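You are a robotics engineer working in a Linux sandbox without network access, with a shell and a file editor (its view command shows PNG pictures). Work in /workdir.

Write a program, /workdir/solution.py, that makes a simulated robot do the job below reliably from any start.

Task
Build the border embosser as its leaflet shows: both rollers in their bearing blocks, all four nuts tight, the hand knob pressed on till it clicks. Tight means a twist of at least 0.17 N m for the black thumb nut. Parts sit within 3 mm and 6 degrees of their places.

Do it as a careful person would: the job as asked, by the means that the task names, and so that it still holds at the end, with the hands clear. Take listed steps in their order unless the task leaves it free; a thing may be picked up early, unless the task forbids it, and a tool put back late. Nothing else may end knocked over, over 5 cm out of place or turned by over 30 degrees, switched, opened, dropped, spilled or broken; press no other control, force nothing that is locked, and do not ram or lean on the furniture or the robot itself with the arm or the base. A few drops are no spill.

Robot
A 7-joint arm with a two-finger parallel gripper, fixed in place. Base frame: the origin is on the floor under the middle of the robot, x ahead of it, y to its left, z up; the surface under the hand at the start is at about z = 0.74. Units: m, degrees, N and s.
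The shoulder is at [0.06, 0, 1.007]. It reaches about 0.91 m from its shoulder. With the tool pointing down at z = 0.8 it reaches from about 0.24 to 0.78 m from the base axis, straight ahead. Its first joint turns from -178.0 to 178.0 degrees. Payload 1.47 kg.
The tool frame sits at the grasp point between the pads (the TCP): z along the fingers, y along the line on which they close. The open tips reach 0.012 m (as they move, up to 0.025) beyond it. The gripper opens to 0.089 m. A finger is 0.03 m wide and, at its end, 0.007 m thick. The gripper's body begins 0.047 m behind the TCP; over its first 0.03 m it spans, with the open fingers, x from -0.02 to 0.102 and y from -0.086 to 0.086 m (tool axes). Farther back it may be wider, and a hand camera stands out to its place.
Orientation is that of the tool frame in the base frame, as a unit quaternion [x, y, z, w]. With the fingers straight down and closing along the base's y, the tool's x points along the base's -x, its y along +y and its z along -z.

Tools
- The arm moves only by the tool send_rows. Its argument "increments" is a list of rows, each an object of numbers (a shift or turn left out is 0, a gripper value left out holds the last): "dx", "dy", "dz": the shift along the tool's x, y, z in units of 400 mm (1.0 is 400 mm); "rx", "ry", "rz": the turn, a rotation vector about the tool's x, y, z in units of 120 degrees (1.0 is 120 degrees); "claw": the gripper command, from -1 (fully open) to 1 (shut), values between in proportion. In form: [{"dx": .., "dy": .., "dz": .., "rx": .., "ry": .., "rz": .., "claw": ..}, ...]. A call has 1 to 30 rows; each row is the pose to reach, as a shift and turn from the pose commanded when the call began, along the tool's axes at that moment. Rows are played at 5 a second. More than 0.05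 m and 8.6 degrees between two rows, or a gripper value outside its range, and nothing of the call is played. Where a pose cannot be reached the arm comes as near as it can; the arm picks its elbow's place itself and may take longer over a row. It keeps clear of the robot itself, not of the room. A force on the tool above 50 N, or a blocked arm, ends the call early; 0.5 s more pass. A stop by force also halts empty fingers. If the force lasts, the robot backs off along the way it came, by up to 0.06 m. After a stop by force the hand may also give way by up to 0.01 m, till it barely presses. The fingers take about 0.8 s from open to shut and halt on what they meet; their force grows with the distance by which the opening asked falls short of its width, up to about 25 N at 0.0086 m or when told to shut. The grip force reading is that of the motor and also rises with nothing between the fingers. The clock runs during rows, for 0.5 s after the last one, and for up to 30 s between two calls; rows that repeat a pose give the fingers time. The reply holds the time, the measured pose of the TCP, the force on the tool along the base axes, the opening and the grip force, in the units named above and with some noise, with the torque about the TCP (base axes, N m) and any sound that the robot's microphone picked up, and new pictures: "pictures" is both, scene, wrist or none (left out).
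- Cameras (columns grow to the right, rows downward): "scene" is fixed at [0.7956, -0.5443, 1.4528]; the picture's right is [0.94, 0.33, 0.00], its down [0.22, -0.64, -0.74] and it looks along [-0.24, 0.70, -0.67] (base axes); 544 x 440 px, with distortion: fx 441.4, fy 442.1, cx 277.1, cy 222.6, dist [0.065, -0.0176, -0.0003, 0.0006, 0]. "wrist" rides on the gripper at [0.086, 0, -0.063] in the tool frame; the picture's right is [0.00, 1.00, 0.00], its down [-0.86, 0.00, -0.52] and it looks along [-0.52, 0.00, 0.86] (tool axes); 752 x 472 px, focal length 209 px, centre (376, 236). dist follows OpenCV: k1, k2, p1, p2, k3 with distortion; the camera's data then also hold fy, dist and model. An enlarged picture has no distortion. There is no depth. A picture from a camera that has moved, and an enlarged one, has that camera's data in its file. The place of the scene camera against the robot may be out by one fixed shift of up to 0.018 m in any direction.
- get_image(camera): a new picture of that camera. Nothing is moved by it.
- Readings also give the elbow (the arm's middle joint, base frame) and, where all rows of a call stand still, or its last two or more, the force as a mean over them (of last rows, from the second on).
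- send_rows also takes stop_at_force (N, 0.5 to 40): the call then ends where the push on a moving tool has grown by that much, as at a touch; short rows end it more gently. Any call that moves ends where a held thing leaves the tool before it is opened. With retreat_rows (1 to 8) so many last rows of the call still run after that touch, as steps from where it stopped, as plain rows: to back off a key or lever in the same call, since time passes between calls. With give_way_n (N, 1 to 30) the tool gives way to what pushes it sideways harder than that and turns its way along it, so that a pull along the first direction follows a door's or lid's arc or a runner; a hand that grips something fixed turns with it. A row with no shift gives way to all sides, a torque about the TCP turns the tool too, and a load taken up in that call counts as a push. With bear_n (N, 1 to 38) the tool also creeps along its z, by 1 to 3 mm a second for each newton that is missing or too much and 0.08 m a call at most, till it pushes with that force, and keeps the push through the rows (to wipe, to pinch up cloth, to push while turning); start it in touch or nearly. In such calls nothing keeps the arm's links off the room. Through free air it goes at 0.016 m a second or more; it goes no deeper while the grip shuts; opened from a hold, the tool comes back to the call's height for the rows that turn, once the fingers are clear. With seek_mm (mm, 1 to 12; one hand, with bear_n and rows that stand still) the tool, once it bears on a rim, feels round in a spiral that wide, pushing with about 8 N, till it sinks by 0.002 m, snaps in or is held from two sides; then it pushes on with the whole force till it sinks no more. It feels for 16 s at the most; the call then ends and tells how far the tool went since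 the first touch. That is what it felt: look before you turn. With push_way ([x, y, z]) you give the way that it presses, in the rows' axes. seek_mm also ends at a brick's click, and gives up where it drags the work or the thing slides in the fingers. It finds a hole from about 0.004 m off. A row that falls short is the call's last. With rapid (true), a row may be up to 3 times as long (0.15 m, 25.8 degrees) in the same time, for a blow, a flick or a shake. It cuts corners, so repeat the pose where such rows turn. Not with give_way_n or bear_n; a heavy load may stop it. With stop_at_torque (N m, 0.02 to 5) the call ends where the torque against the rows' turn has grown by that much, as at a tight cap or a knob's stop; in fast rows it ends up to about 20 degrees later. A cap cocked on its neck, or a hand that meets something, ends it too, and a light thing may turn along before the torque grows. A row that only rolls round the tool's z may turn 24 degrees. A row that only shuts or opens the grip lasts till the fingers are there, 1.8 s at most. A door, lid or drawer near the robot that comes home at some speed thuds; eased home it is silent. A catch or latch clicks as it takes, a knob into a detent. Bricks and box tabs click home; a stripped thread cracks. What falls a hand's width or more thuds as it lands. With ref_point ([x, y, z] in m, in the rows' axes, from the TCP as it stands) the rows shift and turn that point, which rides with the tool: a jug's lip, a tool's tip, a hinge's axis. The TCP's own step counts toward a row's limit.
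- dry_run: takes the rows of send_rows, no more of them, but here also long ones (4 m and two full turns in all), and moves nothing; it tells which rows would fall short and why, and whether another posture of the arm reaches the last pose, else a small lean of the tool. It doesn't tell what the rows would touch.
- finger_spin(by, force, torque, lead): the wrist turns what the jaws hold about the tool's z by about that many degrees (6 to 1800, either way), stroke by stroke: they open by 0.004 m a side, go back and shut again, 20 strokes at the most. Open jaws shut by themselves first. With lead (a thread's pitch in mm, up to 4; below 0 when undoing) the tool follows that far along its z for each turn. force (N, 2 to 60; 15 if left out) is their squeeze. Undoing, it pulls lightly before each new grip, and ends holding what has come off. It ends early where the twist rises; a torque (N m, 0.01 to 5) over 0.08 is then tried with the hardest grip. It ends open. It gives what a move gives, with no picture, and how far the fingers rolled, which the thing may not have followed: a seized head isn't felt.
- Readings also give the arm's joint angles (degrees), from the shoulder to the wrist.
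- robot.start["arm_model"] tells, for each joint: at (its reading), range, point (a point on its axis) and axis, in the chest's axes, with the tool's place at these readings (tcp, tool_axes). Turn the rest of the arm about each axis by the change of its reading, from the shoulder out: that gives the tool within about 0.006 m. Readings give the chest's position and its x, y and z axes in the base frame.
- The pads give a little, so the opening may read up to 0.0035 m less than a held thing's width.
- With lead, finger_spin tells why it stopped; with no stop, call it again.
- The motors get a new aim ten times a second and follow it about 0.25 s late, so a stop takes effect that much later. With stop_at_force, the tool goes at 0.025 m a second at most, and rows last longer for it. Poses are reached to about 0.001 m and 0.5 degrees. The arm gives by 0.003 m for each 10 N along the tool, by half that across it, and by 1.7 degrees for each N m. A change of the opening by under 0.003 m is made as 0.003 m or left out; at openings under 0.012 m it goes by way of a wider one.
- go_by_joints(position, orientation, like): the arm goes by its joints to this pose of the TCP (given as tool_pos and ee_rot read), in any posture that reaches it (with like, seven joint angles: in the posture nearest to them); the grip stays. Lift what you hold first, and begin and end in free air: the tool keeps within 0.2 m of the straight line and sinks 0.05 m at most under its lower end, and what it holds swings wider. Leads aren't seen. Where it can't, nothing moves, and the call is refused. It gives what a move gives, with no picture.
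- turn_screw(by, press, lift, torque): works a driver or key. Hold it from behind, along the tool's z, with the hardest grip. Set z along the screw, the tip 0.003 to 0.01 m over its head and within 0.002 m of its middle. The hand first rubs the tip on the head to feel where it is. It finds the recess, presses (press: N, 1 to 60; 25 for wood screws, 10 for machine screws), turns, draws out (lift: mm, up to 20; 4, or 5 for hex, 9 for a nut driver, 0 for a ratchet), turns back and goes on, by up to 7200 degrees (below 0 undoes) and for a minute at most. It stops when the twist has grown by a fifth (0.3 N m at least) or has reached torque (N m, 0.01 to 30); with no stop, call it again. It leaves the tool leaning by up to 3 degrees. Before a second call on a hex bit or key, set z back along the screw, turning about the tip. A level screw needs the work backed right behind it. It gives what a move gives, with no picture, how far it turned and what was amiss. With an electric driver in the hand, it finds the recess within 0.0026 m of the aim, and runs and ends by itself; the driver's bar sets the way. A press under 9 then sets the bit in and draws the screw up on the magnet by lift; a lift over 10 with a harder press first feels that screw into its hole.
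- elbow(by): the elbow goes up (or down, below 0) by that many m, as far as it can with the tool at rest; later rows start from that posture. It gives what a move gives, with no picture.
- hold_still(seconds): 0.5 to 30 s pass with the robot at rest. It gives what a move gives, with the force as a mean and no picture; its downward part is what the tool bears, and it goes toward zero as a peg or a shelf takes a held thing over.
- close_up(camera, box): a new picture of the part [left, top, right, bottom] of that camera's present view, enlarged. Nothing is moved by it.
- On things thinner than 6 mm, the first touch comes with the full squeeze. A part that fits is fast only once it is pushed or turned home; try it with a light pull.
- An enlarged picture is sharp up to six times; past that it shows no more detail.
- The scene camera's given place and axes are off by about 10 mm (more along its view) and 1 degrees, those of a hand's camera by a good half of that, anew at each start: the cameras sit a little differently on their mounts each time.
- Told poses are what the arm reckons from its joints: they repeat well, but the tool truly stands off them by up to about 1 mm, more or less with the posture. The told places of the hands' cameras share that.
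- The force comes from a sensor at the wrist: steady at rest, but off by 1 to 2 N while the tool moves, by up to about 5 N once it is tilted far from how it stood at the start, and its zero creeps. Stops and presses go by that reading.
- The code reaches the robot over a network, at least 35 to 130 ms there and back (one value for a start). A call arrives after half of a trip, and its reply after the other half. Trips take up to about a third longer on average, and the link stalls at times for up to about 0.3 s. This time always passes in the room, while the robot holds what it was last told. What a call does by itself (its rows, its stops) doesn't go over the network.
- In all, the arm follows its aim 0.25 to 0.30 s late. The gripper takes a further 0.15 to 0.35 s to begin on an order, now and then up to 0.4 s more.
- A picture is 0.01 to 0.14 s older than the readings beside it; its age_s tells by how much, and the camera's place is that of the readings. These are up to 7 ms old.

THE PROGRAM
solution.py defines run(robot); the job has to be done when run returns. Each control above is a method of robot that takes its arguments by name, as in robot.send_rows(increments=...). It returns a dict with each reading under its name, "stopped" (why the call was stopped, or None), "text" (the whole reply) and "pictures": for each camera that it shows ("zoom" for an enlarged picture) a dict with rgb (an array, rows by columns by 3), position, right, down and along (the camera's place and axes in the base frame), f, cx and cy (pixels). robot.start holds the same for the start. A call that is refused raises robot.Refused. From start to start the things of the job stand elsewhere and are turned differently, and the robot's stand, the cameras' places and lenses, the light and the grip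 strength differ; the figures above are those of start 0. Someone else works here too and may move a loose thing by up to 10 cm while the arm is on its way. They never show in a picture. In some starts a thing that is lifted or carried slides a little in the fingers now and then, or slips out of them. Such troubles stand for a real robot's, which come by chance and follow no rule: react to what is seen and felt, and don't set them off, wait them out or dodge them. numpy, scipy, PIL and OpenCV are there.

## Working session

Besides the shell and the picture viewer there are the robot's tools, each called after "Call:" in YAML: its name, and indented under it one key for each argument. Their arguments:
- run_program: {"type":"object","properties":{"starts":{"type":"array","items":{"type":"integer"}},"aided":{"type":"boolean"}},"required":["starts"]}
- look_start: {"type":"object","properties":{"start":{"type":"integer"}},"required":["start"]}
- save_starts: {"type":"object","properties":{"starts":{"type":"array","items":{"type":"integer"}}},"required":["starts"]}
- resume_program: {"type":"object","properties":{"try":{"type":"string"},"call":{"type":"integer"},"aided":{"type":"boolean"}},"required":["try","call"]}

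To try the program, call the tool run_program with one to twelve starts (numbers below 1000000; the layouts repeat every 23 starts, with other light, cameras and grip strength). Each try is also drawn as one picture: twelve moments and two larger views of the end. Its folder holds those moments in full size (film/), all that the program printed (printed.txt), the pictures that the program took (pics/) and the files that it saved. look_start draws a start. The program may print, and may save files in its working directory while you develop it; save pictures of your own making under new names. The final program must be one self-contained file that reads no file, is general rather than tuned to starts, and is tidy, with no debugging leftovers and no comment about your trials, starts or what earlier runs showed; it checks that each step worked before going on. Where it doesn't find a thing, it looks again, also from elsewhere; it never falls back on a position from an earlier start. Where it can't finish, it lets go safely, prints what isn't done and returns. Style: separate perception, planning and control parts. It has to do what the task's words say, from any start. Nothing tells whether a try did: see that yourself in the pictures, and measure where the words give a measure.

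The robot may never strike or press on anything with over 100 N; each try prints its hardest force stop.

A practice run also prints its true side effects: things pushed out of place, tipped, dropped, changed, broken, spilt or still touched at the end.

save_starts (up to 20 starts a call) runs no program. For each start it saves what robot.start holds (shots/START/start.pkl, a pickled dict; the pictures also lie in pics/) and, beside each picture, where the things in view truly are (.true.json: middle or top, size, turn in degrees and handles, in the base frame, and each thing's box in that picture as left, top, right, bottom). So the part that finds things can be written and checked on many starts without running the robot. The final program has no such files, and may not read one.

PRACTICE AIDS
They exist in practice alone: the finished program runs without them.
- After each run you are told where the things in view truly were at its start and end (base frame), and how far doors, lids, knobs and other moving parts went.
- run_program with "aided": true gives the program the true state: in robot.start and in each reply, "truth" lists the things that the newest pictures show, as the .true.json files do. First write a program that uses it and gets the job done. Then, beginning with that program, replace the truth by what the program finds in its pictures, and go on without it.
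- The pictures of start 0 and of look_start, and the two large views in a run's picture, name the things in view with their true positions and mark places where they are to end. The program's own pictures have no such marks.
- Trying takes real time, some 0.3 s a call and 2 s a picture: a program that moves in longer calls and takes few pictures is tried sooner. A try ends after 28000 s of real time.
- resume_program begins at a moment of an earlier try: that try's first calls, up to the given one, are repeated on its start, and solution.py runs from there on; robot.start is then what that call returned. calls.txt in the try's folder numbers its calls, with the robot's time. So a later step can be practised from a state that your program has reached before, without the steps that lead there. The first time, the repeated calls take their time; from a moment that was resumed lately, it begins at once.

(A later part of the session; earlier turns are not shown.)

```bash
cd /workdir && cat src/70_arm.py src/72_pilot.py src/74_scout.py
```

```text
# ======================================================================================
# Control, part 1: the arm and its camera
# ======================================================================================
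class Arm:
    """Moves the tool through poses in the base frame and keeps the latest readings."""
    ROW_TURN, MOST_ROWS = 8.0, 30
    DEAD_BAND = np.r_[[0.5 * MM] * 3, [np.radians(0.3)] * 3]

    def __init__(self, robot):
        self.robot, self.heard = robot, ''
        self.read(robot.start)

    def read(self, reply, aim=None):
        """Takes in a reply. Rows count from the commanded pose, so that is kept, and drawn towards the readings."""
        self.reply, self.stopped = reply, reply.get('stopped')
        self.pose = pose(Rotation.from_quat(reply['ee_rot']).as_matrix(), reply['tool_pos'])
        self.force = np.array(reply.get('mean force', reply['ft_force']))
        self.opening, self.joints = reply['grip_width'], np.array(reply['joint angles'])
        self.heard += str(reply.get('heard', ''))
        if aim is None or self.stopped:
            self.aim = self.pose
        else:
            miss = untwist(inv(aim) @ self.pose)
            self.aim = aim @ twist(np.sign(miss) * np.maximum(0.3 * np.abs(miss), np.abs(miss) - self.DEAD_BAND))

    def play(self, path, opening=None, **options):
        """Plays the poses as rows, in as many calls as it takes. False if a call was stopped."""
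        claw = {} if opening is None else {'claw': float(np.clip(1 - 2 * opening / FULL_OPENING, -1, 1))}
        origin, units = self.aim, np.r_[[0.4] * 3, [np.radians(120)] * 3]
        for first in range(0, len(path), self.MOST_ROWS):
            chunk = path[first:first + self.MOST_ROWS]
            rows = [dict(zip(('dx', 'dy', 'dz', 'rx', 'ry', 'rz'), map(float, untwist(inv(origin) @ T) / units)), **claw)
                    for T in chunk]
            origin = chunk[-1]
            self.read(self.robot.send_rows(increments=rows, **options), origin)
            if self.stopped:
                return False
        return True

    def glide(self, target, step=0.015, opening=None, **options):
        return self.play(straight(self.aim, target, step, self.ROW_TURN) + [target], opening, **options)

    def settle(self, target, within=0.45 * MM):
        """Goes to a target close by as exactly as the arm can."""
        for _ in range(3):
            self.glide(target)
            distance, angle = gap(self.pose, target)
            if distance < within and angle < 0.4:
                return

    def probe(self, target, force, step=3 * MM):
        """Goes gently towards the target. False if it met something on the way."""
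        return self.glide(target, step, stop_at_force=force)

    def set_fingers(self, opening):
        self.play([self.aim] * 3, opening)

    def raise_elbow(self):
        self.read(self.robot.elbow(by=0.3), self.aim)

    def spin(self, degrees, torque, lead):
        self.read(self.robot.finger_spin(by=degrees, force=15, torque=torque, lead=lead))

    def go_by_joints(self, target, joints):
        quaternion = Rotation.from_matrix(target[:3, :3]).as_quat()
        self.read(self.robot.go_by_joints(position=target[:3, 3].tolist(), orientation=quaternion.tolist(),
                                          like=joints.tolist()))


class Eyes:
    """The wrist camera, with what is known of how it sits on the hand."""

    def __init__(self, arm):
        self.arm = arm
        self.lens = View(arm.robot.start['pictures']['wrist'])
        self.mounting = Mounting(inv(arm.pose) @ self.lens.told)
        self.white = white_point(self.lens)

    def _view(self, reply):
        hand = Shape(finger_solids(self.arm.opening) + PALM_SOLIDS[:1], spacing=50)
        view = View(next(iter(reply['pictures'].values())), self.arm.pose, [(hand, self.arm.pose)])
        view.white = self.white
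        return self.mounting.correct(view)

    def wide(self):
        return self._view(self.arm.robot.get_image(camera='wrist'))

    def close(self, points, margin=8):
        """An enlarged picture that holds the points."""
        self.lens.camera = self.mounting.camera_at(self.arm.pose)
        pixels, size = self.lens.project(points), self.lens.size
        middle, half = (pixels.min(0) + pixels.max(0)) / 2, np.ptp(pixels, axis=0) / 2 + margin
        half = size / 2 * np.clip((2 * half / size).max(), 1 / 6, 1)
        middle = np.clip(middle, half, size - half)
        box = np.round(np.r_[middle - half, middle + half]).astype(int)
        return self._view(self.arm.robot.close_up(camera='wrist', box=box.tolist()))
# ======================================================================================
# Control, part 2: moving about the bench
# ======================================================================================
class Setback(Exception):
    """Something went wrong that another try may put right. near is where to look for a part that went astray."""

    def __init__(self, message, near=None):
        super().__init__(message)
        self.near = near


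class GiveUp(Exception):
    """The job cannot be finished."""


@dataclass
class Held:
    """A part in the fingers, with its pose in the tool frame."""
    grasp: Grasp
    pose: np.ndarray

    @property
    def kind(self):
        return self.grasp.kind


class Pilot:
    """Takes the hand, with what it holds, from place to place without touching anything."""
    CLEAR_HEIGHT = TABLE_ABOUT + 0.3

    def __init__(self, robot):
        self.arm = Arm(robot)
        self.eyes, self.kinematics = Eyes(self.arm), Kinematics(robot.start)
        self.bench, self.held = None, None

    @property
    def load(self):
        """The held part as it is placed now."""
        return Part(self.held.kind, self.arm.pose @ self.held.pose)

    def check_grip(self):
        if self.held and self.arm.stopped:
            self.arm.set_fingers(0)
        if self.held and self.arm.opening < self.held.grasp.width - 4.5 * MM:
            lost, self.held = self.load, None
            raise Setback(f'the {lost.kind.name} slipped out of the fingers', lost.middle)

    def travel(self, target, opening=None):
        for attempt in range(4):
            body = hand_body(max(self.arm.opening, opening or 0))
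            if self.held:
                corners = carry(self.held.pose, self.held.kind.shape.corners)
                body = np.concatenate([body, [[corners.min(0), corners.max(0)]]])
            if abs(self.arm.joints[2]) > 35:
                self.arm.raise_elbow()
            if abs(self.arm.joints[2]) > 75 or attempt == 2:
                self.unwind()
            route = plan_route(self.kinematics, self.bench.obstacles(), body, self.arm.aim, target)
            unhindered = self.arm.play(route, opening)
            self.check_grip()
            if unhindered and np.all(np.less(gap(self.arm.pose, target), (4 * MM, 2))):
                return
        raise Setback('the arm did not get to where it was sent')

    def rise(self):
        self.arm.glide(shift(0, 0, max(0.0, self.CLEAR_HEIGHT - self.arm.pose[2, 3])) @ self.arm.pose, 0.025)

    def unwind(self):
        """Brings an arm that has wound itself up back into its plain posture, high over the near side of the table."""
        self.rise()
        bearing = self.kinematics.bearing(self.arm.pose)
        plain = tool_pose(carry(turn(Z, bearing), (0.5, 0, self.CLEAR_HEIGHT)), bearing + 180)
        self.arm.play(self.kinematics.crossing(self.arm.aim, plain, 0.04, 7.5))
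        self.check_grip()
        self.arm.go_by_joints(plain, self.kinematics.solve(plain))
        self.check_grip()

    def go_to_see(self, eye, facing=None):
        """Brings the camera to about that place, looking down. False if it cannot get near."""
        target = plan_vantage(self.kinematics, self.bench.obstacles(), self.eyes.mounting.told, eye, facing)
        if target is not None:
            self.travel(target, FULL_OPENING)
        return target is not None
# ======================================================================================
# Control, part 3: going to look
# ======================================================================================
class Scout:
    KINDS = list(dict.fromkeys(step.kind for step in STEPS))

    def __init__(self, pilot):
        self.pilot, self.arm, self.eyes, self.kinematics = pilot, pilot.arm, pilot.eyes, pilot.kinematics

    @property
    def bench(self):
        return self.pilot.bench

    def survey(self):
        """Finds the base, the leaflet and all loose parts, and learns how the camera sits on the hand."""
        self.pilot.bench = Bench(self.find_base())
        leaflet_views = self.look_at_leaflet()
        self.place_leaflet(leaflet_views)
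        tiles = [view for x in (-0.36, -0.12, 0.12, 0.36) for view in self.look_along_mat(x)]
        self.calibrate(tiles)
        for view in leaflet_views + tiles:
            self.eyes.mounting.correct(view)
        self.place_leaflet(leaflet_views)
        bench = self.bench
        bench.take_stock([part for kind in self.KINDS for part in self.spot(tiles, kind, range(kind.usual_rests))])
        bench.mat = find_mat(tiles, bench.base[:3, 3], bench.mat_level, bench.bodies())
        if bench.mat is not None:
            bench.fixed = find_rests(tiles, bench.mat, bench.mat_level + REST_HEIGHT * MM, bench.bodies())
        for kind in self.KINDS:
            self.search(kind, bench.base[:3, 3])

    def find_base(self):
        level, start = TABLE_ABOUT + MAT_THICKNESS * MM, self.arm.pose
        high = shift(0, 0, max(0.0, level + 0.36 - start[2, 3])) @ start
        for swivel in (0, 30, 60, -30, -60):
            self.arm.glide(turn(Z, swivel) @ high, 0.04)
            view = self.eyes.wide()
            guesses = propose(view, BASE, [0], level, lambda places: np.hypot(*places[:, :2].T) < 0.9, 3, 4 * MM)
            if guesses:
                base = best_fit([view], BASE, [T for _, T in guesses], (), 8 * MM, (15 * MM, (1, 1, 5)))
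                if base.belief > LIKELY:
                    return shift(*base.pose[:2, 3], level + PLATE_THICKNESS * MM) @ turn(Z, heading(base.pose[:3, 0]))
        raise GiveUp('the base of the embosser is nowhere to be seen')

    def look_at_leaflet(self):
        """Two wide pictures, side by side, of what stands behind the base."""
        around = shift(self.bench.base[:3, 3]) @ turn(Z, self.kinematics.bearing(self.bench.base))
        first, second = (viewpoint(self.eyes.mounting.told, carry(around, (-0.06, s * 0.06, 0.46)),
                                   heading(-around[:3, 0]), 45) for s in SIDES)
        self.arm.go_by_joints(first, self.kinematics.solve(first))
        views = [self.eyes.wide()]
        self.pilot.travel(second)
        return views + [self.eyes.wide()]

    def place_leaflet(self, views):
        self.bench.board = find_board(triangulate_features(*views), self.bench.table_level)

    def look_along_mat(self, x):
        base = self.bench.base
        if not self.pilot.go_to_see(carry(base, (x, -0.15, 0.36)), heading(-base[:3, 1])):
            return []
        return [self.eyes.close(carry(base, [(x, -0.29, 0), (x, 0.25, 0)]), 0)]

    def calibrate(self, tiles):
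        """Looks at the base from four sides and feels how high it is."""
        bench, mounting = self.bench, self.eyes.mounting
        views = [view for view in tiles if view.inside(view.project(carry(bench.base, BASE.shape.corners))).all()]
        for roll, slant in ((105, 12), (35, 31), (-35, 12), (-105, 31)):
            facing = self.kinematics.bearing(bench.base) + 180 + roll
            eye = carry(bench.base, (0, -0.01, 0.04)) + carry(turn(Z, facing) @ turn(Y, 4 - slant), 0.25 * Z)
            self.pilot.travel(viewpoint(mounting.told, eye, facing, 31 - slant))
            views.append(self.eyes.close(carry(bench.base, BASE.shape.corners), 14))
        sightings = [(view, fit) for view in views if (fit := self.base_in(view, 0.06, 8)).support > LIKELY]
        if len(sightings) < 4:
            raise Setback('the base did not show from enough sides')
        bench.base = mounting.calibrate(*zip(*sightings), bench.base[2, 3])
        bench.base = mounting.calibrate(*zip(*sightings), self.feel_post() - POST_TOP * MM)

    def base_in(self, view, within, swivel, others=()):
        """The base's fit in the view, at most that far from where it was and turned by at most swivel degrees."""
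        built = self.bench.built
        T = scan(view, built, self.bench.base, within, swivel)
        for reach in (5 * MM, 1.5 * MM):
            fit = fit_shape([view], built, T, reach, others, (15 * MM, (1.5, 1.5, 5)))
            T = fit.pose
        return fit

    def feel_post(self):
        """The height of a post's top, from a light touch with the shut fingers."""
        top = carry(self.bench.base, np.array([-POST_X, -POST_Y, POST_TOP]) * MM)
        touch = tool_pose(top, self.kinematics.bearing(shift(top)) + 180) @ shift(0, 3.5 * MM, -fingertip_reach(0))
        self.pilot.travel(shift_mm(0, 0, 20) @ touch, 0)
        if self.arm.probe(shift_mm(0, 0, -20) @ touch, 2, 2 * MM):
            raise Setback('the fingers missed the post')
        self.arm.glide(shift_mm(0, 0, 2) @ self.arm.pose)
        self.arm.probe(shift_mm(0, 0, -8) @ self.arm.pose, 1.5, 0.7 * MM)
        return self.arm.pose[2, 3] - fingertip_reach(0)

    def spot(self, views, kind, rests, on_base=False):
        """The parts of the kind that may show in the views, on the mat and table or else on the base's plate."""
        bench = self.bench

        def allowed(places):
            return bench.before_board(places) & (bench.over_base(places) == on_base)

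        level = bench.base[2, 3] if on_base else bench.mat_level - MM
        return find_parts(views, kind, bench.wanted(kind), rests, level, allowed, [p.body for p in bench.assembly])

    def search(self, kind, near):
        """Looks for missing parts of the kind, however they lie: first around near, then farther and farther off."""
        bench = self.bench
        first = np.r_[near[:2], bench.mat_level]
        places = carry(bench.base, lattice((-0.48, -0.2, 0), (0.48, 0.16, 0), 0.24))
        places[:, 2] = bench.mat_level
        for place in [first, *sorted(places, key=lambda place: np.linalg.norm(place - first))]:
            if not bench.lacks(kind):
                return
            views = [self.eyes.close(place + lattice((-0.15, -0.15, 0), (0.15, 0.15, 0), 1), 0) for s in SIDES
                     if self.pilot.go_to_see(place + carry(turn(Z, heading(place)), (-0.03, s * 0.08, 0.27)))]
            rests = range(len(kind.rests))
            bench.take_stock(self.spot(views, kind, rests) + self.spot(views, kind, rests, on_base=True))

    def look_again(self, part):
        """The part as a close picture from here shows it, or None if it is not there any more."""
        view = self.eyes.close(carry(part.pose, part.kind.shape.corners), 22)
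        others = self.bench.bodies(without=part)
        seen = best_fit([view], part.kind, [part.pose], others, slack=(3 * MM, 6))
        if seen.belief < CERTAIN:
            seen = max(seen, examine([view], part.kind, part.pose, view.eye, others), key=lambda p: p.belief)
        seen = likeliest_turn([view], seen, others)
        seen.pose = part.kind.nearest(part.kind.levelled(seen.pose), part.pose)
        return seen if seen.belief > LIKELY else None

    def look_at_base(self, close_view, in_front):
        """Brings the base's pose up to date, with a wide look if it has been moved. Returns its picture."""
        bench = self.bench
        view = self.eyes.close(carry(bench.base, BASE.shape.corners))
        level = shift(bench.base[:3, 3]) @ turn(Z, heading(bench.base[:3, 0]))
        fit = fit_shape([view, close_view], bench.built, level, 3 * MM, in_front, ((4 * MM, 4 * MM, MM), (0.3, 0.3, 3)))
        if fit.support < LIKELY + 0.05:
            view = self.eyes.close(carry(bench.base, lattice((-0.2, -0.2, 0), (0.2, 0.16, 0), 1)))
            fit = max(fit, self.base_in(view, 0.12, 40, in_front), key=lambda fit: fit.support)
        if fit.support < LIKELY - 0.05:
            raise Setback('the base is not where it was')
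        bench.base = fit.pose
        return view

    def look_into_hand(self):
        """Brings the poses of the held part and of the base up to date, from the same pictures."""
        load, tool = self.pilot.load, self.arm.pose
        view = self.eyes.close(carry(load.pose, load.kind.shape.corners), 20)
        seen = best_fit([view], load.kind, [load.pose], (), 3 * MM, (2.5 * MM, 3))
        if seen.belief < CERTAIN:
            slides = [shift(tool[:3, :3] @ (x * MM, 0, z * MM)) @ turn(tool[:3, 1], angle, load.middle) @ load.pose
                      for x, z, angle in itertools.product((-5, 0, 5), (0, 5), (-10, 0, 10))]
            seen = max(seen, best_fit([view], load.kind, slides, (), 4 * MM, (5 * MM, 8)), key=lambda p: p.belief)
        if seen.belief > DOUBTFUL + 0.1:
            self.pilot.held.pose = inv(tool) @ load.kind.nearest(seen.pose, load.pose)
        self.look_at_base(view, [self.pilot.load.body])

    def go_over_seat(self, step):
        """Takes the camera to where it has the step's seat in plain view."""
        place = self.bench.seat_place(step)
        aside = self.bench.base[:3, :3] @ (0.06 * np.sign(step.seat[0, 3]), -0.05, 0)
        if not self.pilot.go_to_see(np.r_[place[:2], self.bench.base[2, 3] + 0.27] + aside):
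            raise Setback('the camera cannot get over the base')

    def look_at_seat(self, step):
        """The step's part as it sits on its seat or on the way there, or None if it does not show there."""
        corners = carry(step.seat, step.kind.shape.corners)
        view = self.eyes.close(carry(self.bench.base, np.vstack([corners, corners - 15 * MM * step.way])), 20)
        views = [view, self.look_at_base(view, [(step.kind.shape, self.bench.base @ step.seat)])]
        base, others = self.bench.base, self.bench.bodies()
        slack = (np.where(step.way != 0, 3 * MM, 0.8 * MM), 2)
        seen = best_fit(views, step.kind, [base @ step.seat], others, 2.5 * MM, slack)
        if seen.belief < CERTAIN:
            starts = [base @ shift(-back * step.way) @ step.seat for back in np.arange(4 * MM, step.entry + MM, 4 * MM)]
            seen = max(seen, best_fit(views, step.kind, starts, others, 2.5 * MM, slack), key=lambda p: p.belief)
        return seen if seen.belief > LIKELY - 0.1 else None
```

```bash
cd /workdir && cat src/76_fitter.py src/90_job.py
```

```text
# ======================================================================================
# Control, part 4: picking, placing, screwing and pressing
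# ======================================================================================
class Fitter:
    TOUCH, PUSH = 4.0, 8.0
    NUT_TORQUE = 0.22

    def __init__(self, pilot, scout):
        self.pilot, self.scout, self.arm, self.kinematics = pilot, scout, pilot.arm, pilot.kinematics

    @property
    def bench(self):
        return self.pilot.bench

    @property
    def clicked(self):
        """Whether the part that was taken last has clicked."""
        return 'snap' in self.arm.heard

    def plan(self, part, goal):
        return plan_transfer(self.kinematics, self.bench.obstacles(part), part, goal)

    def take(self, part, goal, transfer):
        """Picks the part up for the goal. Returns the transfer that was used in the end."""
        transfer = self.hover_over(part, goal, transfer)
        grasp, tool = transfer.grasp, transfer.start @ transfer.grasp.tool
        stand_off = tool @ shift(-STAND_OFF * Z)
        self.arm.glide(stand_off)
        if not self.arm.probe(tool, self.TOUCH, 6 * MM):
            self.arm.glide(self.arm.pose @ shift(-MM * Z))
            if gap(self.arm.pose, tool)[0] > 4 * MM:
                tips = lattice((-0.015, -0.5, 1), (0.015, 0.5, 1), 1) * (1, transfer.opening + 7 * MM, fingertip_reach(grasp.width))
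                self.bench.fixed = np.vstack([self.bench.fixed, carry(self.arm.pose, tips + 2 * MM * Z)])
                self.arm.glide(stand_off)
                raise Setback(f'the fingers met something beside the {part.kind.name}')
        self.arm.set_fingers(0)
        self.bench.loose.remove(part)
        if not -4 * MM < self.arm.opening - grasp.width < 2.5 * MM:
            self.arm.set_fingers(transfer.opening)
            self.arm.glide(stand_off)
            raise Setback(f'the fingers did not close on the {part.kind.name}', part.middle)
        self.pilot.held, self.arm.heard = Held(grasp, inv(grasp.tool)), ''
        lift = 15 * MM * Z if part.way_out is None else self.bench.base[:3, :3] @ part.way_out
        self.arm.probe(shift(lift) @ self.arm.pose, 15, 5 * MM)
        self.pilot.check_grip()
        return transfer

    def hover_over(self, part, goal, transfer):
        """Brings the open hand close to the part, till a look from there agrees with the plan."""
        for _ in range(3):
            self.pilot.travel(transfer.start @ transfer.grasp.tool @ shift(-STAND_OFF * Z), transfer.opening)
            seen = self.scout.look_again(part)
            if seen is None:
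                self.bench.loose.remove(part)
                raise Setback(f'the {part.kind.name} is not where it was', part.middle)
            moved = part.kind.apart(seen.pose, part.pose)
            transfer.start, part.pose = seen.pose @ inv(part.pose) @ transfer.start, seen.pose
            if np.all(np.less(moved, (3.5 * MM, 6))) and self.kinematics.reaches(transfer.start @ transfer.grasp.tool):
                return transfer
            transfer = self.plan(part, goal)
            if transfer is None:
                break
        raise Setback(f'no good hold on the {part.kind.name}')

    def insert(self, step, seat):
        """Brings the held part onto its guides and along them, as far as the hand can follow."""
        def tool_at(short):
            return self.bench.base @ shift(-short * step.way) @ seat @ inv(self.pilot.held.pose)

        def short():
            self.pilot.check_grip()
            return step.short_of_seat(inv(self.bench.base) @ self.pilot.load.pose)

        def lookout():
            return self.bench.base @ shift(step.lead_in) @ seat @ inv(self.pilot.held.pose)

        def slide(to):
            return (self.arm.probe(tool_at(max(to, min(short(), step.entry) - 4 * MM)), self.TOUCH, 1.5 * MM)
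                    and self.arm.probe(tool_at(to), self.TOUCH + 1, 8 * MM))

        for _ in range(4):
            if not self.kinematics.reaches(lookout()):
                raise Setback(f'the {step.kind.name} has shifted too far in the fingers')
            self.pilot.travel(lookout())
            self.scout.look_into_hand()
            if gap(self.arm.pose, lookout())[0] > 8 * MM:
                continue
            goal = Goal([], self.bench.base[:3, :3] @ step.way, step.fall + 3 * MM)
            end = goal.fall_from(self.bench.obstacles(), self.pilot.held.grasp, tool_at(0))[0]
            if end == np.inf or not self.kinematics.reaches(tool_at(end)):
                raise Setback(f'the {step.kind.name} sits badly in the fingers')
            end = max(end, (THREAD_TRAVEL + 1.5) * MM) if step.kind is NUT else end
            self.arm.glide(lookout())
            self.arm.probe(tool_at(step.entry + 3 * MM), self.TOUCH, 8 * MM)
            if short() < step.entry + 5 * MM:
                self.arm.settle(tool_at(step.entry + 3 * MM))
                if not slide(end - 0.7 * MM) and short() > end + 2.5 * MM:
                    self.feel_for_hole(goal.way)
                if short() < end + 2.5 * MM:
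                    return
            self.arm.probe(shift(-goal.way * max(step.entry + 4 * MM - short(), 0)) @ self.arm.pose, 15, 5 * MM)
            self.pilot.check_grip()
        raise Setback(f'the {step.kind.name} would not go in')

    def feel_for_hole(self, way):
        self.arm.play([self.arm.aim] * 5, bear_n=self.PUSH, seek_mm=3, push_way=(self.arm.aim[:3, :3].T @ way).tolist())

    def press_till_click(self, step):
        way = self.bench.base[:3, :3] @ step.way
        for force in (self.TOUCH, self.TOUCH, self.PUSH, self.PUSH, 1.5 * self.PUSH, 2 * self.PUSH):
            if self.clicked:
                return
            self.arm.probe(shift(1.5 * MM * way) @ self.arm.aim, force, MM)
            self.pilot.check_grip()
        if not self.clicked:
            self.arm.probe(shift(-way * (step.entry + 10 * MM)) @ self.arm.pose, self.PUSH, 4 * MM)
            raise Setback(f'the {step.kind.name} did not click')

    def let_go(self, way):
        """Opens the fingers a little and draws them back against the way in which they came."""
        self.arm.set_fingers(self.pilot.held.grasp.opening(RELEASE_GAP))
        self.pilot.held = None
        self.arm.glide(shift(-way * 20 * MM) @ self.arm.pose)

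    def rise_over_posts(self):
        lowest = self.arm.pose[2, 3] + extents(hand_body(self.arm.opening), self.arm.pose[2, :3])[0]
        height = self.bench.base[2, 3] + (POST_TOP + 35) * MM
        self.arm.glide(shift(0, 0, max(0.0, height - lowest)) @ self.arm.pose, 0.02)

    def tighten(self, step, short):
        """Screws down the nut that sits that far short of its seat, till the twist is reached.

        The fingertips sweep over the bridge's beam, so they stay just above it and follow the nut only in part.
        """
        def tool_at(height):
            level = (BRIDGE_LEVEL + BRIDGE_HEIGHT + 1.4) * MM + height
            tips = carry(self.bench.base, np.r_[step.seat[:2, 3], level])
            facing = self.kinematics.bearing(shift(tips)) + 180
            return tool_pose(tips, facing, -self.bench.base[:3, 2]) @ shift(-fingertip_reach(width) * Z)

        width, follow = NUT.holds[0].width, 0.3
        self.pilot.travel(tool_at(25 * MM), width + 10 * MM)
        for _ in range(int(THREAD_TRAVEL / THREAD_PITCH) + 5):
            self.arm.glide(tool_at(follow * short), 8 * MM, width + 10 * MM)
            advance = np.clip(short, 0.1 * MM, THREAD_PITCH * MM)
            self.arm.spin(360, self.NUT_TORQUE, follow * advance / MM)
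            if 'rose to the torque' in str(self.arm.stopped):
                return
            if self.arm.stopped:
                self.arm.set_fingers(width + 10 * MM)
                break
            short = max(0.0, short - advance)
        raise Setback('the thumb nut did not get tight', self.bench.seat_place(step))

    def lay_down(self, end):
        """Sets the held part down at that pose, or as near as the hand gets. Returns it as a loose part."""
        tool = end @ inv(self.pilot.held.pose)
        fall = Goal([], -Z, 0.1).fall_from(self.bench.obstacles(), self.pilot.held.grasp, tool)[0]
        self.pilot.travel(shift(0, 0, min(fall, 0.1) + 12 * MM) @ tool)
        self.arm.probe(shift(0, 0, min(fall, 0.1) - MM) @ tool, self.TOUCH)
        self.pilot.check_grip()
        self.bench.loose.append(Part(self.pilot.held.kind, end, LIKELY))
        self.let_go(-Z)
        return self.bench.loose[-1]

    def lower_and_let_go(self):
        """The last resort: sets the held part down on whatever is beneath it."""
        drop = self.pilot.held.kind.bottom(self.pilot.load.pose) - self.bench.table_level
        self.arm.probe(shift(0, 0, -drop) @ self.arm.pose, self.TOUCH, 5 * MM)
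        self.let_go(-Z)
# ======================================================================================
# The job
# ======================================================================================
class Job:
    TRIES = 10

    def __init__(self, robot):
        self.troubles = (Setback, robot.Refused)
        self.pilot = Pilot(robot)
        self.scout = Scout(self.pilot)
        self.fitter = Fitter(self.pilot, self.scout)
        self.astray = None      # where to look for the part that the last setback was about
        self.offered = None     # the last step whose part has been brought to its seat

    @property
    def bench(self):
        return self.pilot.bench

    def work(self):
        try:
            self.persist(self.scout.survey)
            for step in STEPS:
                if step not in self.bench.done:
                    self.persist(self.carry_out, step)
            print('The embosser is built: four nuts are tight and the knob has clicked.')
        except GiveUp as reason:
            left = [step.kind.name for step in STEPS if not self.bench or step not in self.bench.done]
            print(f'Not finished, because {reason}. Still to be mounted: {", ".join(left)}.')
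        self.withdraw()

    def persist(self, action, *arguments):
        self.astray = None
        for _ in range(self.TRIES):
            try:
                return action(*arguments)
            except self.troubles as trouble:
                print(f'Setback: {trouble}.')
                self.astray, last = getattr(trouble, 'near', None), str(trouble)
        raise GiveUp(last)

    def withdraw(self):
        """Leaves the hand empty and well above the work."""
        if self.pilot.held:
            try:
                self.persist(self.put_aside)
            except GiveUp:
                self.fitter.lower_and_let_go()
        self.pilot.rise()

    def carry_out(self, step):
        """One step of the leaflet, taken up wherever an earlier attempt at it has left off."""
        self.put_aside()
        short = None
        if self.offered is step:
            self.scout.go_over_seat(step)
            short = self.check_seat(step)
        if short is None:
            self.mount(step)
            short = self.check_seat(step)
        if short is None:
            raise Setback(f'the {step.kind.name} is not on its seat', self.bench.seat_place(step))
        if step.kind is NUT:
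            self.fitter.tighten(step, short)
            short = self.check_seat(step)
            if short is None or short > SEAT_TOLERANCE:
                raise Setback('the thumb nut has not come down to the bridge', self.bench.seat_place(step))
        self.bench.done.append(step)

    def check_seat(self, step):
        """How far short of its seat the step's part sits, or None if it has to be mounted anew."""
        self.fitter.rise_over_posts()
        seen = self.scout.look_at_seat(step)
        if seen is None:
            return None
        short = step.short_of_seat(inv(self.bench.base) @ seen.pose)
        if step.kind is KNOB:
            home = self.fitter.clicked and short < step.entry / 2
        else:
            home = short < SEAT_TOLERANCE + (THREAD_TRAVEL * MM if step.kind is NUT else 0)
        self.bench.loose = [part for part in self.bench.loose if not part.overlaps(seen)]
        if home:
            return max(short, 0.0)
        self.bench.loose.append(Part(step.kind, seen.pose, seen.belief, -(step.entry - short + 4 * MM) * step.way))
        return None

    def mount(self, step):
        bench, fitter = self.bench, self.fitter
        self.scout.search(step.kind, bench.base[:3, 3] if self.astray is None else self.astray)
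        parts = bench.loose_of(step.kind)
        if not parts:
            raise Setback(f'no {step.kind.name} is to be seen')
        parts = [part for part in parts if bench.in_the_way(part)] or parts
        base = bench.base
        goal = Goal([base @ step.seat @ E for E in step.kind.equivalents(15)], base[:3, :3] @ step.way, step.fall,
                    base[:3, :3] @ step.lead_in)
        plans = self.plans(parts, goal) or self.plans([self.turn_over(parts[0], goal)], goal)
        if not plans:
            raise Setback(f'there is no way to bring the {step.kind.name} to its seat')
        transfer, part = min(plans, key=lambda plan: plan[0].cost)
        transfer = fitter.take(part, goal, transfer)
        self.offered = step
        fitter.insert(step, inv(base) @ transfer.end)
        if step.kind is KNOB:
            fitter.press_till_click(step)
        fitter.let_go(goal.way)

    def plans(self, parts, goal):
        return [(transfer, part) for part in parts if (transfer := self.fitter.plan(part, goal))]

    def turn_over(self, part, goal):
        """Lays the part on a free spot in such a way that one grasp takes it to the goal. Returns it as it lies then."""
        obstacles, kinematics = self.bench.obstacles(part), self.pilot.kinematics
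        for spot, up in itertools.product(self.bench.free_spots(part), part.kind.rests):
            onward = [plan_transfer(kinematics, obstacles, Part(part.kind, T), goal) for T in rest_turns(part.kind, up, spot)]
            onward = sorted(filter(None, onward), key=lambda transfer: transfer.cost)
            stops = [transfer.start for transfer in onward if transfer.cost < onward[0].cost + 20]
            stopover = Goal([T @ E for T in stops for E in part.kind.equivalents(30)], -Z, LAY_FALL)
            if stops and (transfer := self.fitter.plan(part, stopover)):
                return self.fitter.lay_down(self.fitter.take(part, stopover, transfer).end)
        self.bench.loose.remove(part)
        raise Setback(f'the {part.kind.name} cannot be taken as it lies', part.middle)

    def put_aside(self):
        """Lays down what the hand may hold, turning it as little as can be."""
        if not self.pilot.held:
            return
        load, grip = self.pilot.load, self.pilot.held.pose
        options = [T @ E for spot in self.bench.free_spots(load) for up in load.kind.rests
                   for T in rest_turns(load.kind, up, spot) for E in load.kind.equivalents(30)]
        if not options:
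            raise GiveUp('there is no free spot on the mat')
        self.fitter.lay_down(min(options, key=lambda T: self.pilot.kinematics.strain(T @ inv(grip))))


def run(robot):
    Job(robot).work()
```

```bash
cd /workdir && cat src/30_edges.py src/32_search.py src/34_calibration.py
```

```text
# ======================================================================================
# Perception, part 1: fitting a known shape to the edges in pictures
# ======================================================================================
class View:
    """A picture with its pinhole camera. told is the camera's pose as the robot reports it."""

    def __init__(self, picture, tool=None, screens=()):
        axes = np.array([picture['right'], picture['down'], picture['along']], float).T
        self.camera = self.told = pose(Rotation.from_matrix(axes).as_matrix(), picture['position'])
        self.rgb, self.f = np.ascontiguousarray(picture['rgb']), picture['f']
        self.middle = np.array([picture['cx'], picture['cy']], float) - 0.5
        self.size = np.array(self.rgb.shape[1::-1])
        self.tool, self.screens = tool, screens
        self.white = np.full(3, 180, np.float32)

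    def tones(self):
        return cv2.GaussianBlur(np.log(self.rgb.astype(np.float32) + 24), (0, 0), 0.7)

    def colours(self):
        """Hue, saturation and brightness, with the light's own colour taken out."""
        return cv2.cvtColor(cv2.blur(self.rgb / self.white, (5, 5)), cv2.COLOR_RGB2HSV)

    @property
    def eye(self):
        return self.camera[:3, 3]

    def project(self, points):
        local = carry(inv(self.camera), points)
        depth = np.maximum(local[..., 2:], 1e-3)
        return self.middle + self.f * local[..., :2] / depth

    def rays(self, pixels):
        flat = (np.asarray(pixels, float) - self.middle) / self.f
        return np.concatenate([flat, np.ones_like(flat[..., :1])], -1) @ self.camera[:3, :3].T

    def on_level(self, pixels, height):
        """Where the rays through the pixels meet the horizontal plane at that height."""
        rays = self.rays(pixels)
        return self.eye + rays * ((height - self.eye[2]) / np.minimum(rays[..., 2:], -1e-3))

    def inside(self, pixels, margin=3):
        return ((pixels >= margin) & (pixels <= self.size - 1 - margin)).all(-1)

    def pixel_size(self, point):
        return max(carry(inv(self.camera), point)[2], 0.02) / self.f

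    def unscreened(self, points, others=()):
        """Which points neither the hand nor the other bodies (shape, pose) hide."""
        free = np.ones(len(points), bool)
        for shape, T in [*self.screens, *others]:
            back = inv(T)
            free &= ~shape.hides(carry(back, self.eye), carry(back, points), 0.8 * MM)
        return free


def sample(image, pixels):
    flat = pixels.reshape(len(pixels), -1, 2).astype(np.float32)
    values = cv2.remap(image, flat[..., 0], flat[..., 1], cv2.INTER_LINEAR, borderMode=cv2.BORDER_REPLICATE)
    return values.reshape(pixels.shape[:-1] + image.shape[2:])


class EdgeMatches:
    """The visible edge points of a shape in one view, each with the picture's edges found across it."""
    STEP, KEPT, FAINT, INDEPENDENT = 0.5, 4, 0.022, 30

    def __init__(self, view, shape, T, reach, others=()):
        self.view = view
        points, tangents = shape.contour(carry(inv(T), view.eye))
        world = carry(T, points)
        pixels = view.project(world)
        along = view.project(carry(T, points + 0.1 * MM * tangents)) - pixels
        keep = view.inside(pixels) & view.unscreened(world, others)
        keep &= np.linalg.norm(along, axis=1) * view.pixel_size(carry(T, shape.centre)) > 0.02 * MM
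        self.share = keep.mean() if len(keep) else 0.0
        self.points, self.pixels, along = points[keep], pixels[keep], unit(along[keep])
        cells = np.floor(self.pixels * view.pixel_size(carry(T, shape.centre)) / (2 * MM))
        self.distinct = np.unique(cells, axis=0, return_index=True)[1]
        self.normals = np.c_[-along[:, 1], along[:, 0]]
        self.offsets = self.strengths = np.zeros((0, self.KEPT))
        if keep.any():
            self._search(along, reach)

    def _search(self, along, reach):
        steps = np.arange(-np.ceil(reach) - 2, np.ceil(reach) + 2.01, self.STEP)
        line = self.pixels[:, None] + steps[:, None] * self.normals[:, None]
        profile = sum(sample(self.view.tones, line + k * along[:, None]) for k in (-2, -1, 0, 1, 2)) / 5
        slope = np.linalg.norm(profile[:, 2:] - profile[:, :-2], axis=2) / (2 * self.STEP * np.sqrt(3))
        before, at, after = slope[:, :-2], slope[:, 1:-1], slope[:, 2:]
        peaks = np.where((at >= before) & (at > after), at, 0)
        fine = steps[2:-2] + 0.5 * self.STEP * (before - after) / np.minimum(before - 2 * at + after, -1e-9)
        best = np.argsort(-peaks, axis=1)[:, :self.KEPT]
        peaks = np.take_along_axis(peaks, best, 1)
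        self.offsets = np.where(peaks > 0, np.take_along_axis(fine, best, 1), 1e3)
        rank = np.sqrt(peaks / (peaks[:, :1] + 1e-9))
        self.strengths = rank * peaks ** 2 / (peaks ** 2 + self.FAINT ** 2)

    def _likelihoods(self, T, sigma):
        moved = ((self.view.project(carry(T, self.points)) - self.pixels) * self.normals).sum(1)
        misses = self.offsets - moved[:, None]
        return misses, self.strengths * np.exp(-0.5 * (misses / sigma) ** 2)

    def support(self, T, sigma):
        return self._likelihoods(T, sigma)[1].max(1)

    def linearise(self, T, sigma):
        """Residuals in pixels, their weights, and their slopes for a step of the shape and of the camera.

        Neighbouring points err alike, so all of them together count as no more than INDEPENDENT.
        """
        misses, likely = self._likelihoods(T, sigma)
        total = likely.sum(1)
        residuals = (misses * likely).sum(1) / (total + 1e-9)
        to_camera = inv(self.view.camera) @ T
        local = carry(to_camera, self.points)
        pull = np.c_[self.normals, -(self.normals * local[:, :2]).sum(1) / local[:, 2]] * self.view.f / local[:, 2:]
        own = pull @ to_camera[:3, :3]
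        weights = total / (total + 0.15) / sigma ** 2 * self.INDEPENDENT / max(len(total), self.INDEPENDENT)
        return residuals, weights, np.c_[own, np.cross(self.points, own)], -np.c_[pull, np.cross(local, pull)]


@dataclass
class Fit:
    pose: np.ndarray
    support: float      # the share of the visible edges that the pictures bear out
    evidence: float     # the length of the edges that are borne out, less that of those that are not
    share: float        # the share of the edges that are in view
    spread: np.ndarray  # covariance of the pose, in the shape's own axes


def fit_shape(views, shape, guess, reach, others=(), slack=(30 * MM, 30.0), anchor=None):
    """Moves the shape from the guess, by up to about reach, till its edges lie on those of the views.

    slack tells how far (shift, degrees; one value or three each) the pose may be from anchor (default: the guess).
    """
    T, anchor = guess.copy(), guess if anchor is None else anchor
    firm = np.diag(1 / np.r_[np.broadcast_to(slack[0], 3), np.radians(np.broadcast_to(slack[1], 3))] ** 2)
    stages = max(2, int(np.ceil(np.log2(reach / (0.3 * MM)))) + 1)
    for stage in range(stages):
        blur = shape.rough if stage == stages - 1 else max(shape.rough, 0.5 * reach * 0.5 ** stage)
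        sigmas = [max(0.9, blur / v.pixel_size(carry(T, shape.centre))) for v in views]
        matches = [EdgeMatches(v, shape, T, 2.5 * s + 1, others) for v, s in zip(views, sigmas)]
        for _ in range(5):
            normal, right = firm.copy(), -firm @ untwist(inv(anchor) @ T)
            for match, sigma in zip(matches, sigmas):
                residuals, weights, slopes, _ = match.linearise(T, sigma)
                weighted = slopes.T * weights
                normal += weighted @ slopes
                right += weighted @ residuals
            T = T @ twist(np.linalg.solve(normal, right))
    supports = [m.support(T, max(1.0, 2 * shape.rough / m.view.pixel_size(carry(T, shape.centre)))) for m in matches]
    evidence = sum((2.5 * support[m.distinct] - 1.5).sum() for m, support in zip(matches, supports))
    support = np.concatenate(supports)
    return Fit(T, support.mean() if len(support) > 12 else 0.0, evidence, max(m.share for m in matches),
               np.linalg.inv(normal))
# ======================================================================================
# Perception, part 2: finding parts by their paint and outline
# ======================================================================================
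PAINTS = {  # ranges of hue, saturation and brightness, the last against the table's
    'red': ((-25, 20), (0.4, 1), (0.1, 9)), 'gold': ((26, 62), (0.4, 1), (0.1, 9)),
    'wood': ((18, 48), (0.25, 0.7), (0.35, 9)), 'teal': ((145, 200), (0.2, 1), (0.1, 9)),
    'blue': ((200, 250), (0.3, 1), (0.1, 9)), 'purple': ((250, 305), (0.25, 1), (0.1, 9)),
    'black': ((0, 360), (0, 0.4), (0, 0.55)), 'white': ((0, 360), (0, 0.35), (0.42, 9)),
    'silver': ((0, 360), (0, 0.25), (0.33, 9)), 'table': ((0, 360), (0, 0.25), (0.62, 9)),
    'mat': ((85, 185), (0.07, 0.2), (0.12, 0.65))}


def white_point(view):
    """The colour of the light, taken from the bright parts of a wide picture."""
    pixels = view.rgb.reshape(-1, 3).astype(np.float32)
    pixels = pixels[pixels.max(1) < 250]
    return np.median(pixels[pixels.sum(1) >= np.percentile(pixels.sum(1), 75)], axis=0)


@functools.lru_cache(maxsize=32)
def paint_mask(view, paint):
    hue, saturation, value = cv2.split(view.colours)
    (first, last), (palest, purest), (darkest, brightest) = PAINTS[paint]
    mask = (((hue - first) % 360 <= last - first) & (saturation >= palest) & (saturation <= purest)
            & (value >= darkest) & (value <= brightest))
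    return mask if paint == 'mat' else mask & ~paint_mask(view, 'mat')


def paint_share(view, kind, T, others=()):
    """How many points on the part's painted faces show in the view, and how many of them in its paint."""
    points = kind.shape.skin[::max(1, len(kind.shape.skin) // 150)]
    points = kind.shape.centre + (points - kind.shape.centre) * 0.9
    eye = carry(inv(T), view.eye)
    along, painted = kind.shape.first_hit(eye, points - eye)
    hits = carry(T, (eye + (points - eye) * np.minimum(along, 9)[:, None])[painted & (along < 9)])
    u, v = view.project(hits[view.inside(view.project(hits)) & view.unscreened(hits, others)]).round().astype(int).T
    return len(u), paint_mask(view, kind.paint)[v, u].sum()


class EdgeChart:
    """For every pixel of a view and each of eight directions, how near an edge of that direction runs."""
    DIRECTIONS = 8

    def __init__(self, view, pixel_size, tolerance):
        self.view, self.scale = view, min(1.0, 2.5 * pixel_size / tolerance)
        tones = cv2.resize(view.tones, None, fx=self.scale, fy=self.scale, interpolation=cv2.INTER_AREA)
        gx, gy = (cv2.Scharr(tones, cv2.CV_32F, k, 1 - k) / 32 for k in (1, 0))
        xx, xy, yy = (gx * gx).mean(2), (gx * gy).mean(2), (gy * gy).mean(2)
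        power, across = np.hypot(xx - yy, 2 * xy), 0.5 * np.arctan2(2 * xy, xx - yy)
        strength = power / (power + 0.05 ** 2)
        width = 2 * int(round(0.6 * tolerance * self.scale / pixel_size)) + 1
        disc = cv2.getStructuringElement(cv2.MORPH_ELLIPSE, (width, width))
        layers = [strength * np.sin(across - k * np.pi / self.DIRECTIONS) ** 16 for k in range(self.DIRECTIONS)]
        near = np.array([cv2.GaussianBlur(cv2.dilate(layer, disc), (0, 0), 0.8) for layer in layers])
        self.layers = near - 0.5 * np.roll(near, self.DIRECTIONS // 2, axis=0)
        self.layers[:, [0, -1], :] = self.layers[:, :, [0, -1]] = 0.1

    def scores(self, places, points, tangents):
        """The mean nearness of edges to the points (with their tangents) when they are shifted to each place."""
        view, (_, rows, columns) = self.view, self.layers.shape
        anchor = points + places.mean(0)
        along = view.project(anchor + MM * tangents) - view.project(anchor)
        layer = np.round(np.arctan2(along[:, 1], along[:, 0]) * self.DIRECTIONS / np.pi).astype(int) % self.DIRECTIONS
        a, b = carry(inv(view.camera), places).astype(np.float32), (points @ view.camera[:3, :3]).astype(np.float32)
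        zoom = np.float32(view.f * self.scale) / np.maximum(a[:, 2:] + b[:, 2], 0.01)
        u, v = (np.clip((a[:, k:k + 1] + b[:, k]) * zoom + np.float32((view.middle[k] + 0.5) * self.scale), 0, size - 1)
                .astype(np.int32) for k, size in enumerate((columns, rows)))
        return self.layers.ravel()[(layer * rows + v) * columns + u].mean(1)


@functools.lru_cache(maxsize=None)
def rest_poses(kind, rest, tolerance):
    """The different ways to turn a part that has its rest-th direction up, standing at the origin."""
    up = kind.rests[rest]
    if kind.axis is not None and abs(kind.axis @ up) > 0.99:
        return [kind.resting(up, 0, np.zeros(3))]
    alike = kind.apart(kind.resting(up, 0, np.zeros(3)), kind.resting(up, 180, np.zeros(3)))[1] < 1
    step = min(20.0, np.degrees(1.5 * tolerance / kind.shape.radius))
    return [kind.resting(up, yaw, np.zeros(3)) for yaw in np.arange(0, 180 if alike else 360, step)]


@functools.lru_cache(maxsize=None)
def sketch(shape, direction):
    """A sparse contour of the shape as it shows from a direction, given as three whole numbers."""
    points, tangents = shape.contour(shape.centre + 0.35 * unit(np.array(direction) + 0.01))
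    chosen = np.linspace(0, len(points) - 1, min(len(points), 80)).astype(int)
    return points[chosen], tangents[chosen]


def propose(view, kind, rests, level, allowed, count, tolerance=2.5 * MM):
    """The best (score, pose) pairs for a part lying at that level, in places (n x 3) that allowed lets through."""
    corners = view.on_level(lattice((0, 0), view.size - 1, 1e4), level)
    low, high = (np.clip(bound[:2], view.eye[:2] - 0.7, view.eye[:2] + 0.7) for bound in (corners.min(0), corners.max(0)))
    places = np.c_[(flat := lattice(low, high, tolerance)), np.full(len(flat), level)]
    middles = places + Z * min(kind.shape.high - kind.shape.low) / 2
    keep = view.inside(view.project(middles)) & allowed(places)
    places, middles = places[keep], middles[keep]
    if not len(places):
        return []
    pixel_size = view.pixel_size(middles.mean(0))
    painted = cv2.blur(paint_mask(view, kind.paint).astype(np.float32), (int(12 * MM / pixel_size) | 1,) * 2)
    chart = EdgeChart(view, pixel_size, tolerance)
    window = (int(1.2 * kind.shape.radius * chart.scale / pixel_size) | 1,) * 2
    busy = cv2.blur((chart.layers.max(0) > 0.45).astype(np.float32), window)
    u, v = view.project(middles).astype(int).T
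    keep = (painted[v, u] > 0.45) & (busy[(v * chart.scale).astype(int), (u * chart.scale).astype(int)] > 0.05)
    places = places[keep][view.unscreened(middles[keep])]
    cells = np.unique(np.floor(places[:, :2] / 0.1), axis=0, return_inverse=True)[1].ravel()
    found = []
    for cell in np.unique(cells):
        here = places[cells == cell]
        for T in (T for rest in rests for T in rest_poses(kind, rest, tolerance)):
            towards_eye = T[:3, :3].T @ unit(view.eye - here.mean(0))
            points, tangents = sketch(kind.shape, tuple(np.round(5 * towards_eye).astype(int)))
            points, tangents = carry(T, points), tangents @ T[:3, :3].T
            likely = here[np.argsort(-chart.scores(here, points[::4], tangents[::4]))[:100]]
            scores = chart.scores(likely, points, tangents)
            for _ in range(min(count, 4)):
                best = scores.argmax()
                found.append((scores[best], shift(likely[best]) @ T))
                scores = np.where(np.linalg.norm(likely - likely[best], axis=1) < 12 * MM, -1, scores)
    return leading(kind, found, count)


def scan(view, shape, T, within, swivel, tolerance=2.5 * MM):
    """Where the upright shape shows best, up to that far from T and turned by up to swivel degrees."""
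    places = T[:3, 3] + lattice((-within, -within, 0), (within, within, 0), tolerance)
    chart = EdgeChart(view, view.pixel_size(T[:3, 3]), tolerance)
    points, tangents = shape.contour(carry(inv(T), view.eye))
    chosen = np.linspace(0, len(points) - 1, 200).astype(int)
    found = []
    for yaw in np.arange(-swivel, swivel + 1, 2):
        R = (turn(Z, yaw) @ T)[:3, :3]
        p, t = points[chosen] @ R.T, tangents[chosen] @ R.T
        likely = places[np.argsort(-chart.scores(places, p[::5], t[::5]))[:100]]
        scores = chart.scores(likely, p, t)
        found.append((scores.max(), pose(R, likely[scores.argmax()])))
    return max(found, key=lambda guess: guess[0])[1]


def leading(kind, guesses, count):
    """Of (score, pose) pairs, those for the count best places: at each the best, and other turns that come near it."""
    groups = []
    for score, T in sorted(guesses, key=lambda guess: -guess[0])[:100 * count]:
        group = next((g for g in groups if np.linalg.norm(kind.middle(T) - kind.middle(g[0][1])) < 14 * MM), None)
        if group is None:
            groups.append([(score, T)])
        elif len(group) < 3 and score > 0.82 * group[0][0] and all(kind.apart(T, other)[1] > 35 for _, other in group):
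            group.append((score, T))
    return [guess for group in groups[:count] for guess in group]
# ======================================================================================
# Perception, part 3: how the camera sits on the hand, and where the leaflet stands
# ======================================================================================
@dataclass
class Mounting:
    told: np.ndarray                                               # the reported camera in the tool frame
    error: np.ndarray = field(default_factory=lambda: np.eye(4))   # the true camera in the reported one's frame
    offset: np.ndarray = field(default_factory=lambda: np.zeros(3))  # of camera reports against tool readings

    def camera_at(self, tool):
        return tool @ self.told @ self.error

    def correct(self, view):
        view.camera = shift(-self.offset) @ view.told @ self.error
        return view

    def calibrate(self, views, fits, height):
        """Finds the mounting from fits of one level thing, at that height, seen with the hand turned in several ways.

        Returns the thing's pose.
        """
        def place(x):
            return shift(x[6], x[7], height) @ turn(Z, x[8]) @ twist(np.r_[0, 0, 0, x[9:], 0])

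        def misfit(x):
            misses = [weight @ untwist(inv(place(x)) @ shift(-self.offset) @ view.told @ twist(x[:6]) @ seen)
                      for view, seen, weight in zip(views, seen_from_camera, weights)]
            return np.concatenate(misses + [x[:3] / (6 * MM), x[3:6] / np.radians(0.7), x[9:] / np.radians(0.15)])

        design = np.vstack([np.c_[v.tool[:3, :3], np.eye(3, 2)] for v in views])
        solution = np.linalg.lstsq(design, np.concatenate([v.told[:3, 3] - v.tool[:3, 3] for v in views]))[0]
        self.told = pose(mean_rotation([inv(v.tool) @ v.told for v in views]), solution[:3])
        self.offset = np.r_[solution[3:], 0]
        seen_from_camera = [inv(view.camera) @ fit.pose for view, fit in zip(views, fits)]
        arm_spread = np.diag([0.4 * MM] * 3 + [np.radians(0.05)] * 3) ** 2
        weights = [np.linalg.inv(np.linalg.cholesky(fit.spread + arm_spread)) for fit in fits]
        first = fits[0].pose
        guess = np.r_[np.zeros(6), first[:2, 3], heading(first[:3, 0]), 0, 0]
        x = least_squares(misfit, guess, loss='soft_l1', f_scale=2).x
        self.error = twist(x[:6])
        return place(x)


def triangulate_features(first, second):
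    """Points in space for the printed detail that both views show."""
    sift = cv2.SIFT_create(contrastThreshold=0.015)
    (keys_a, codes_a), (keys_b, codes_b) = (sift.detectAndCompute(v.rgb, None) for v in (first, second))
    if min(len(keys_a), len(keys_b)) < 10:
        return np.zeros((0, 3))
    pairs = [m for m, n in cv2.BFMatcher().knnMatch(codes_a, codes_b, k=2) if m.distance < 0.8 * n.distance]
    a = unit(first.rays(np.reshape([keys_a[m.queryIdx].pt for m in pairs], (-1, 2))))
    b = unit(second.rays(np.reshape([keys_b[m.trainIdx].pt for m in pairs], (-1, 2))))
    normal, baseline = np.cross(a, b), second.eye - first.eye
    depth = (np.cross(baseline, b) * normal).sum(1) / ((normal ** 2).sum(1) + 1e-12)
    meet = (np.abs(unit(normal) @ baseline) < 4 * MM) & (depth > 0.15) & (depth < 1.0)
    return (first.eye + a * depth[:, None])[meet]


def find_board(points, table):
    """The upright, printed board among the points, as (shape, pose), or None."""
    points = points[points[:, 2] > table + 0.025]
    if len(points) < 25:
        return None
    trios = points[np.random.default_rng(0).integers(len(points), size=(400, 3))]
    normals = unit(np.cross(trios[:, 1] - trios[:, 0], trios[:, 2] - trios[:, 0]))
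    near = np.abs(np.einsum('tpk,tk->tp', points - trios[:, :1], normals)) < 5 * MM
    upright = (np.abs(normals[:, 2]) < 0.9) & (np.linalg.norm(normals, axis=1) > 0.5)
    points = points[near[(near.sum(1) * upright).argmax()]]
    points = points[(np.linalg.norm(points - points[:, None], axis=2) < 0.08).sum(1) > 3]
    if len(points) < 20:
        return None
    groups = connected_components(np.linalg.norm(points - points[:, None], axis=2) < 0.1)[1]
    points = points[groups == np.bincount(groups).argmax()]
    normal = np.linalg.svd(points - points.mean(0), full_matrices=False)[2][2]
    normal = normal * np.sign(normal[2])
    along = unit(np.cross(Z, normal))
    T = pose(np.array([along, np.cross(normal, along), normal]).T, points.mean(0))
    low, high = np.percentile(carry(inv(T), points), [1, 99], axis=0) / MM
    foot, border = (table - T[2, 3]) / T[2, 1] / MM, 35
    return Shape([Box((low[0] - border, high[0] + border), (foot, high[1] + border), (-3, 2))], spacing=50), T
```

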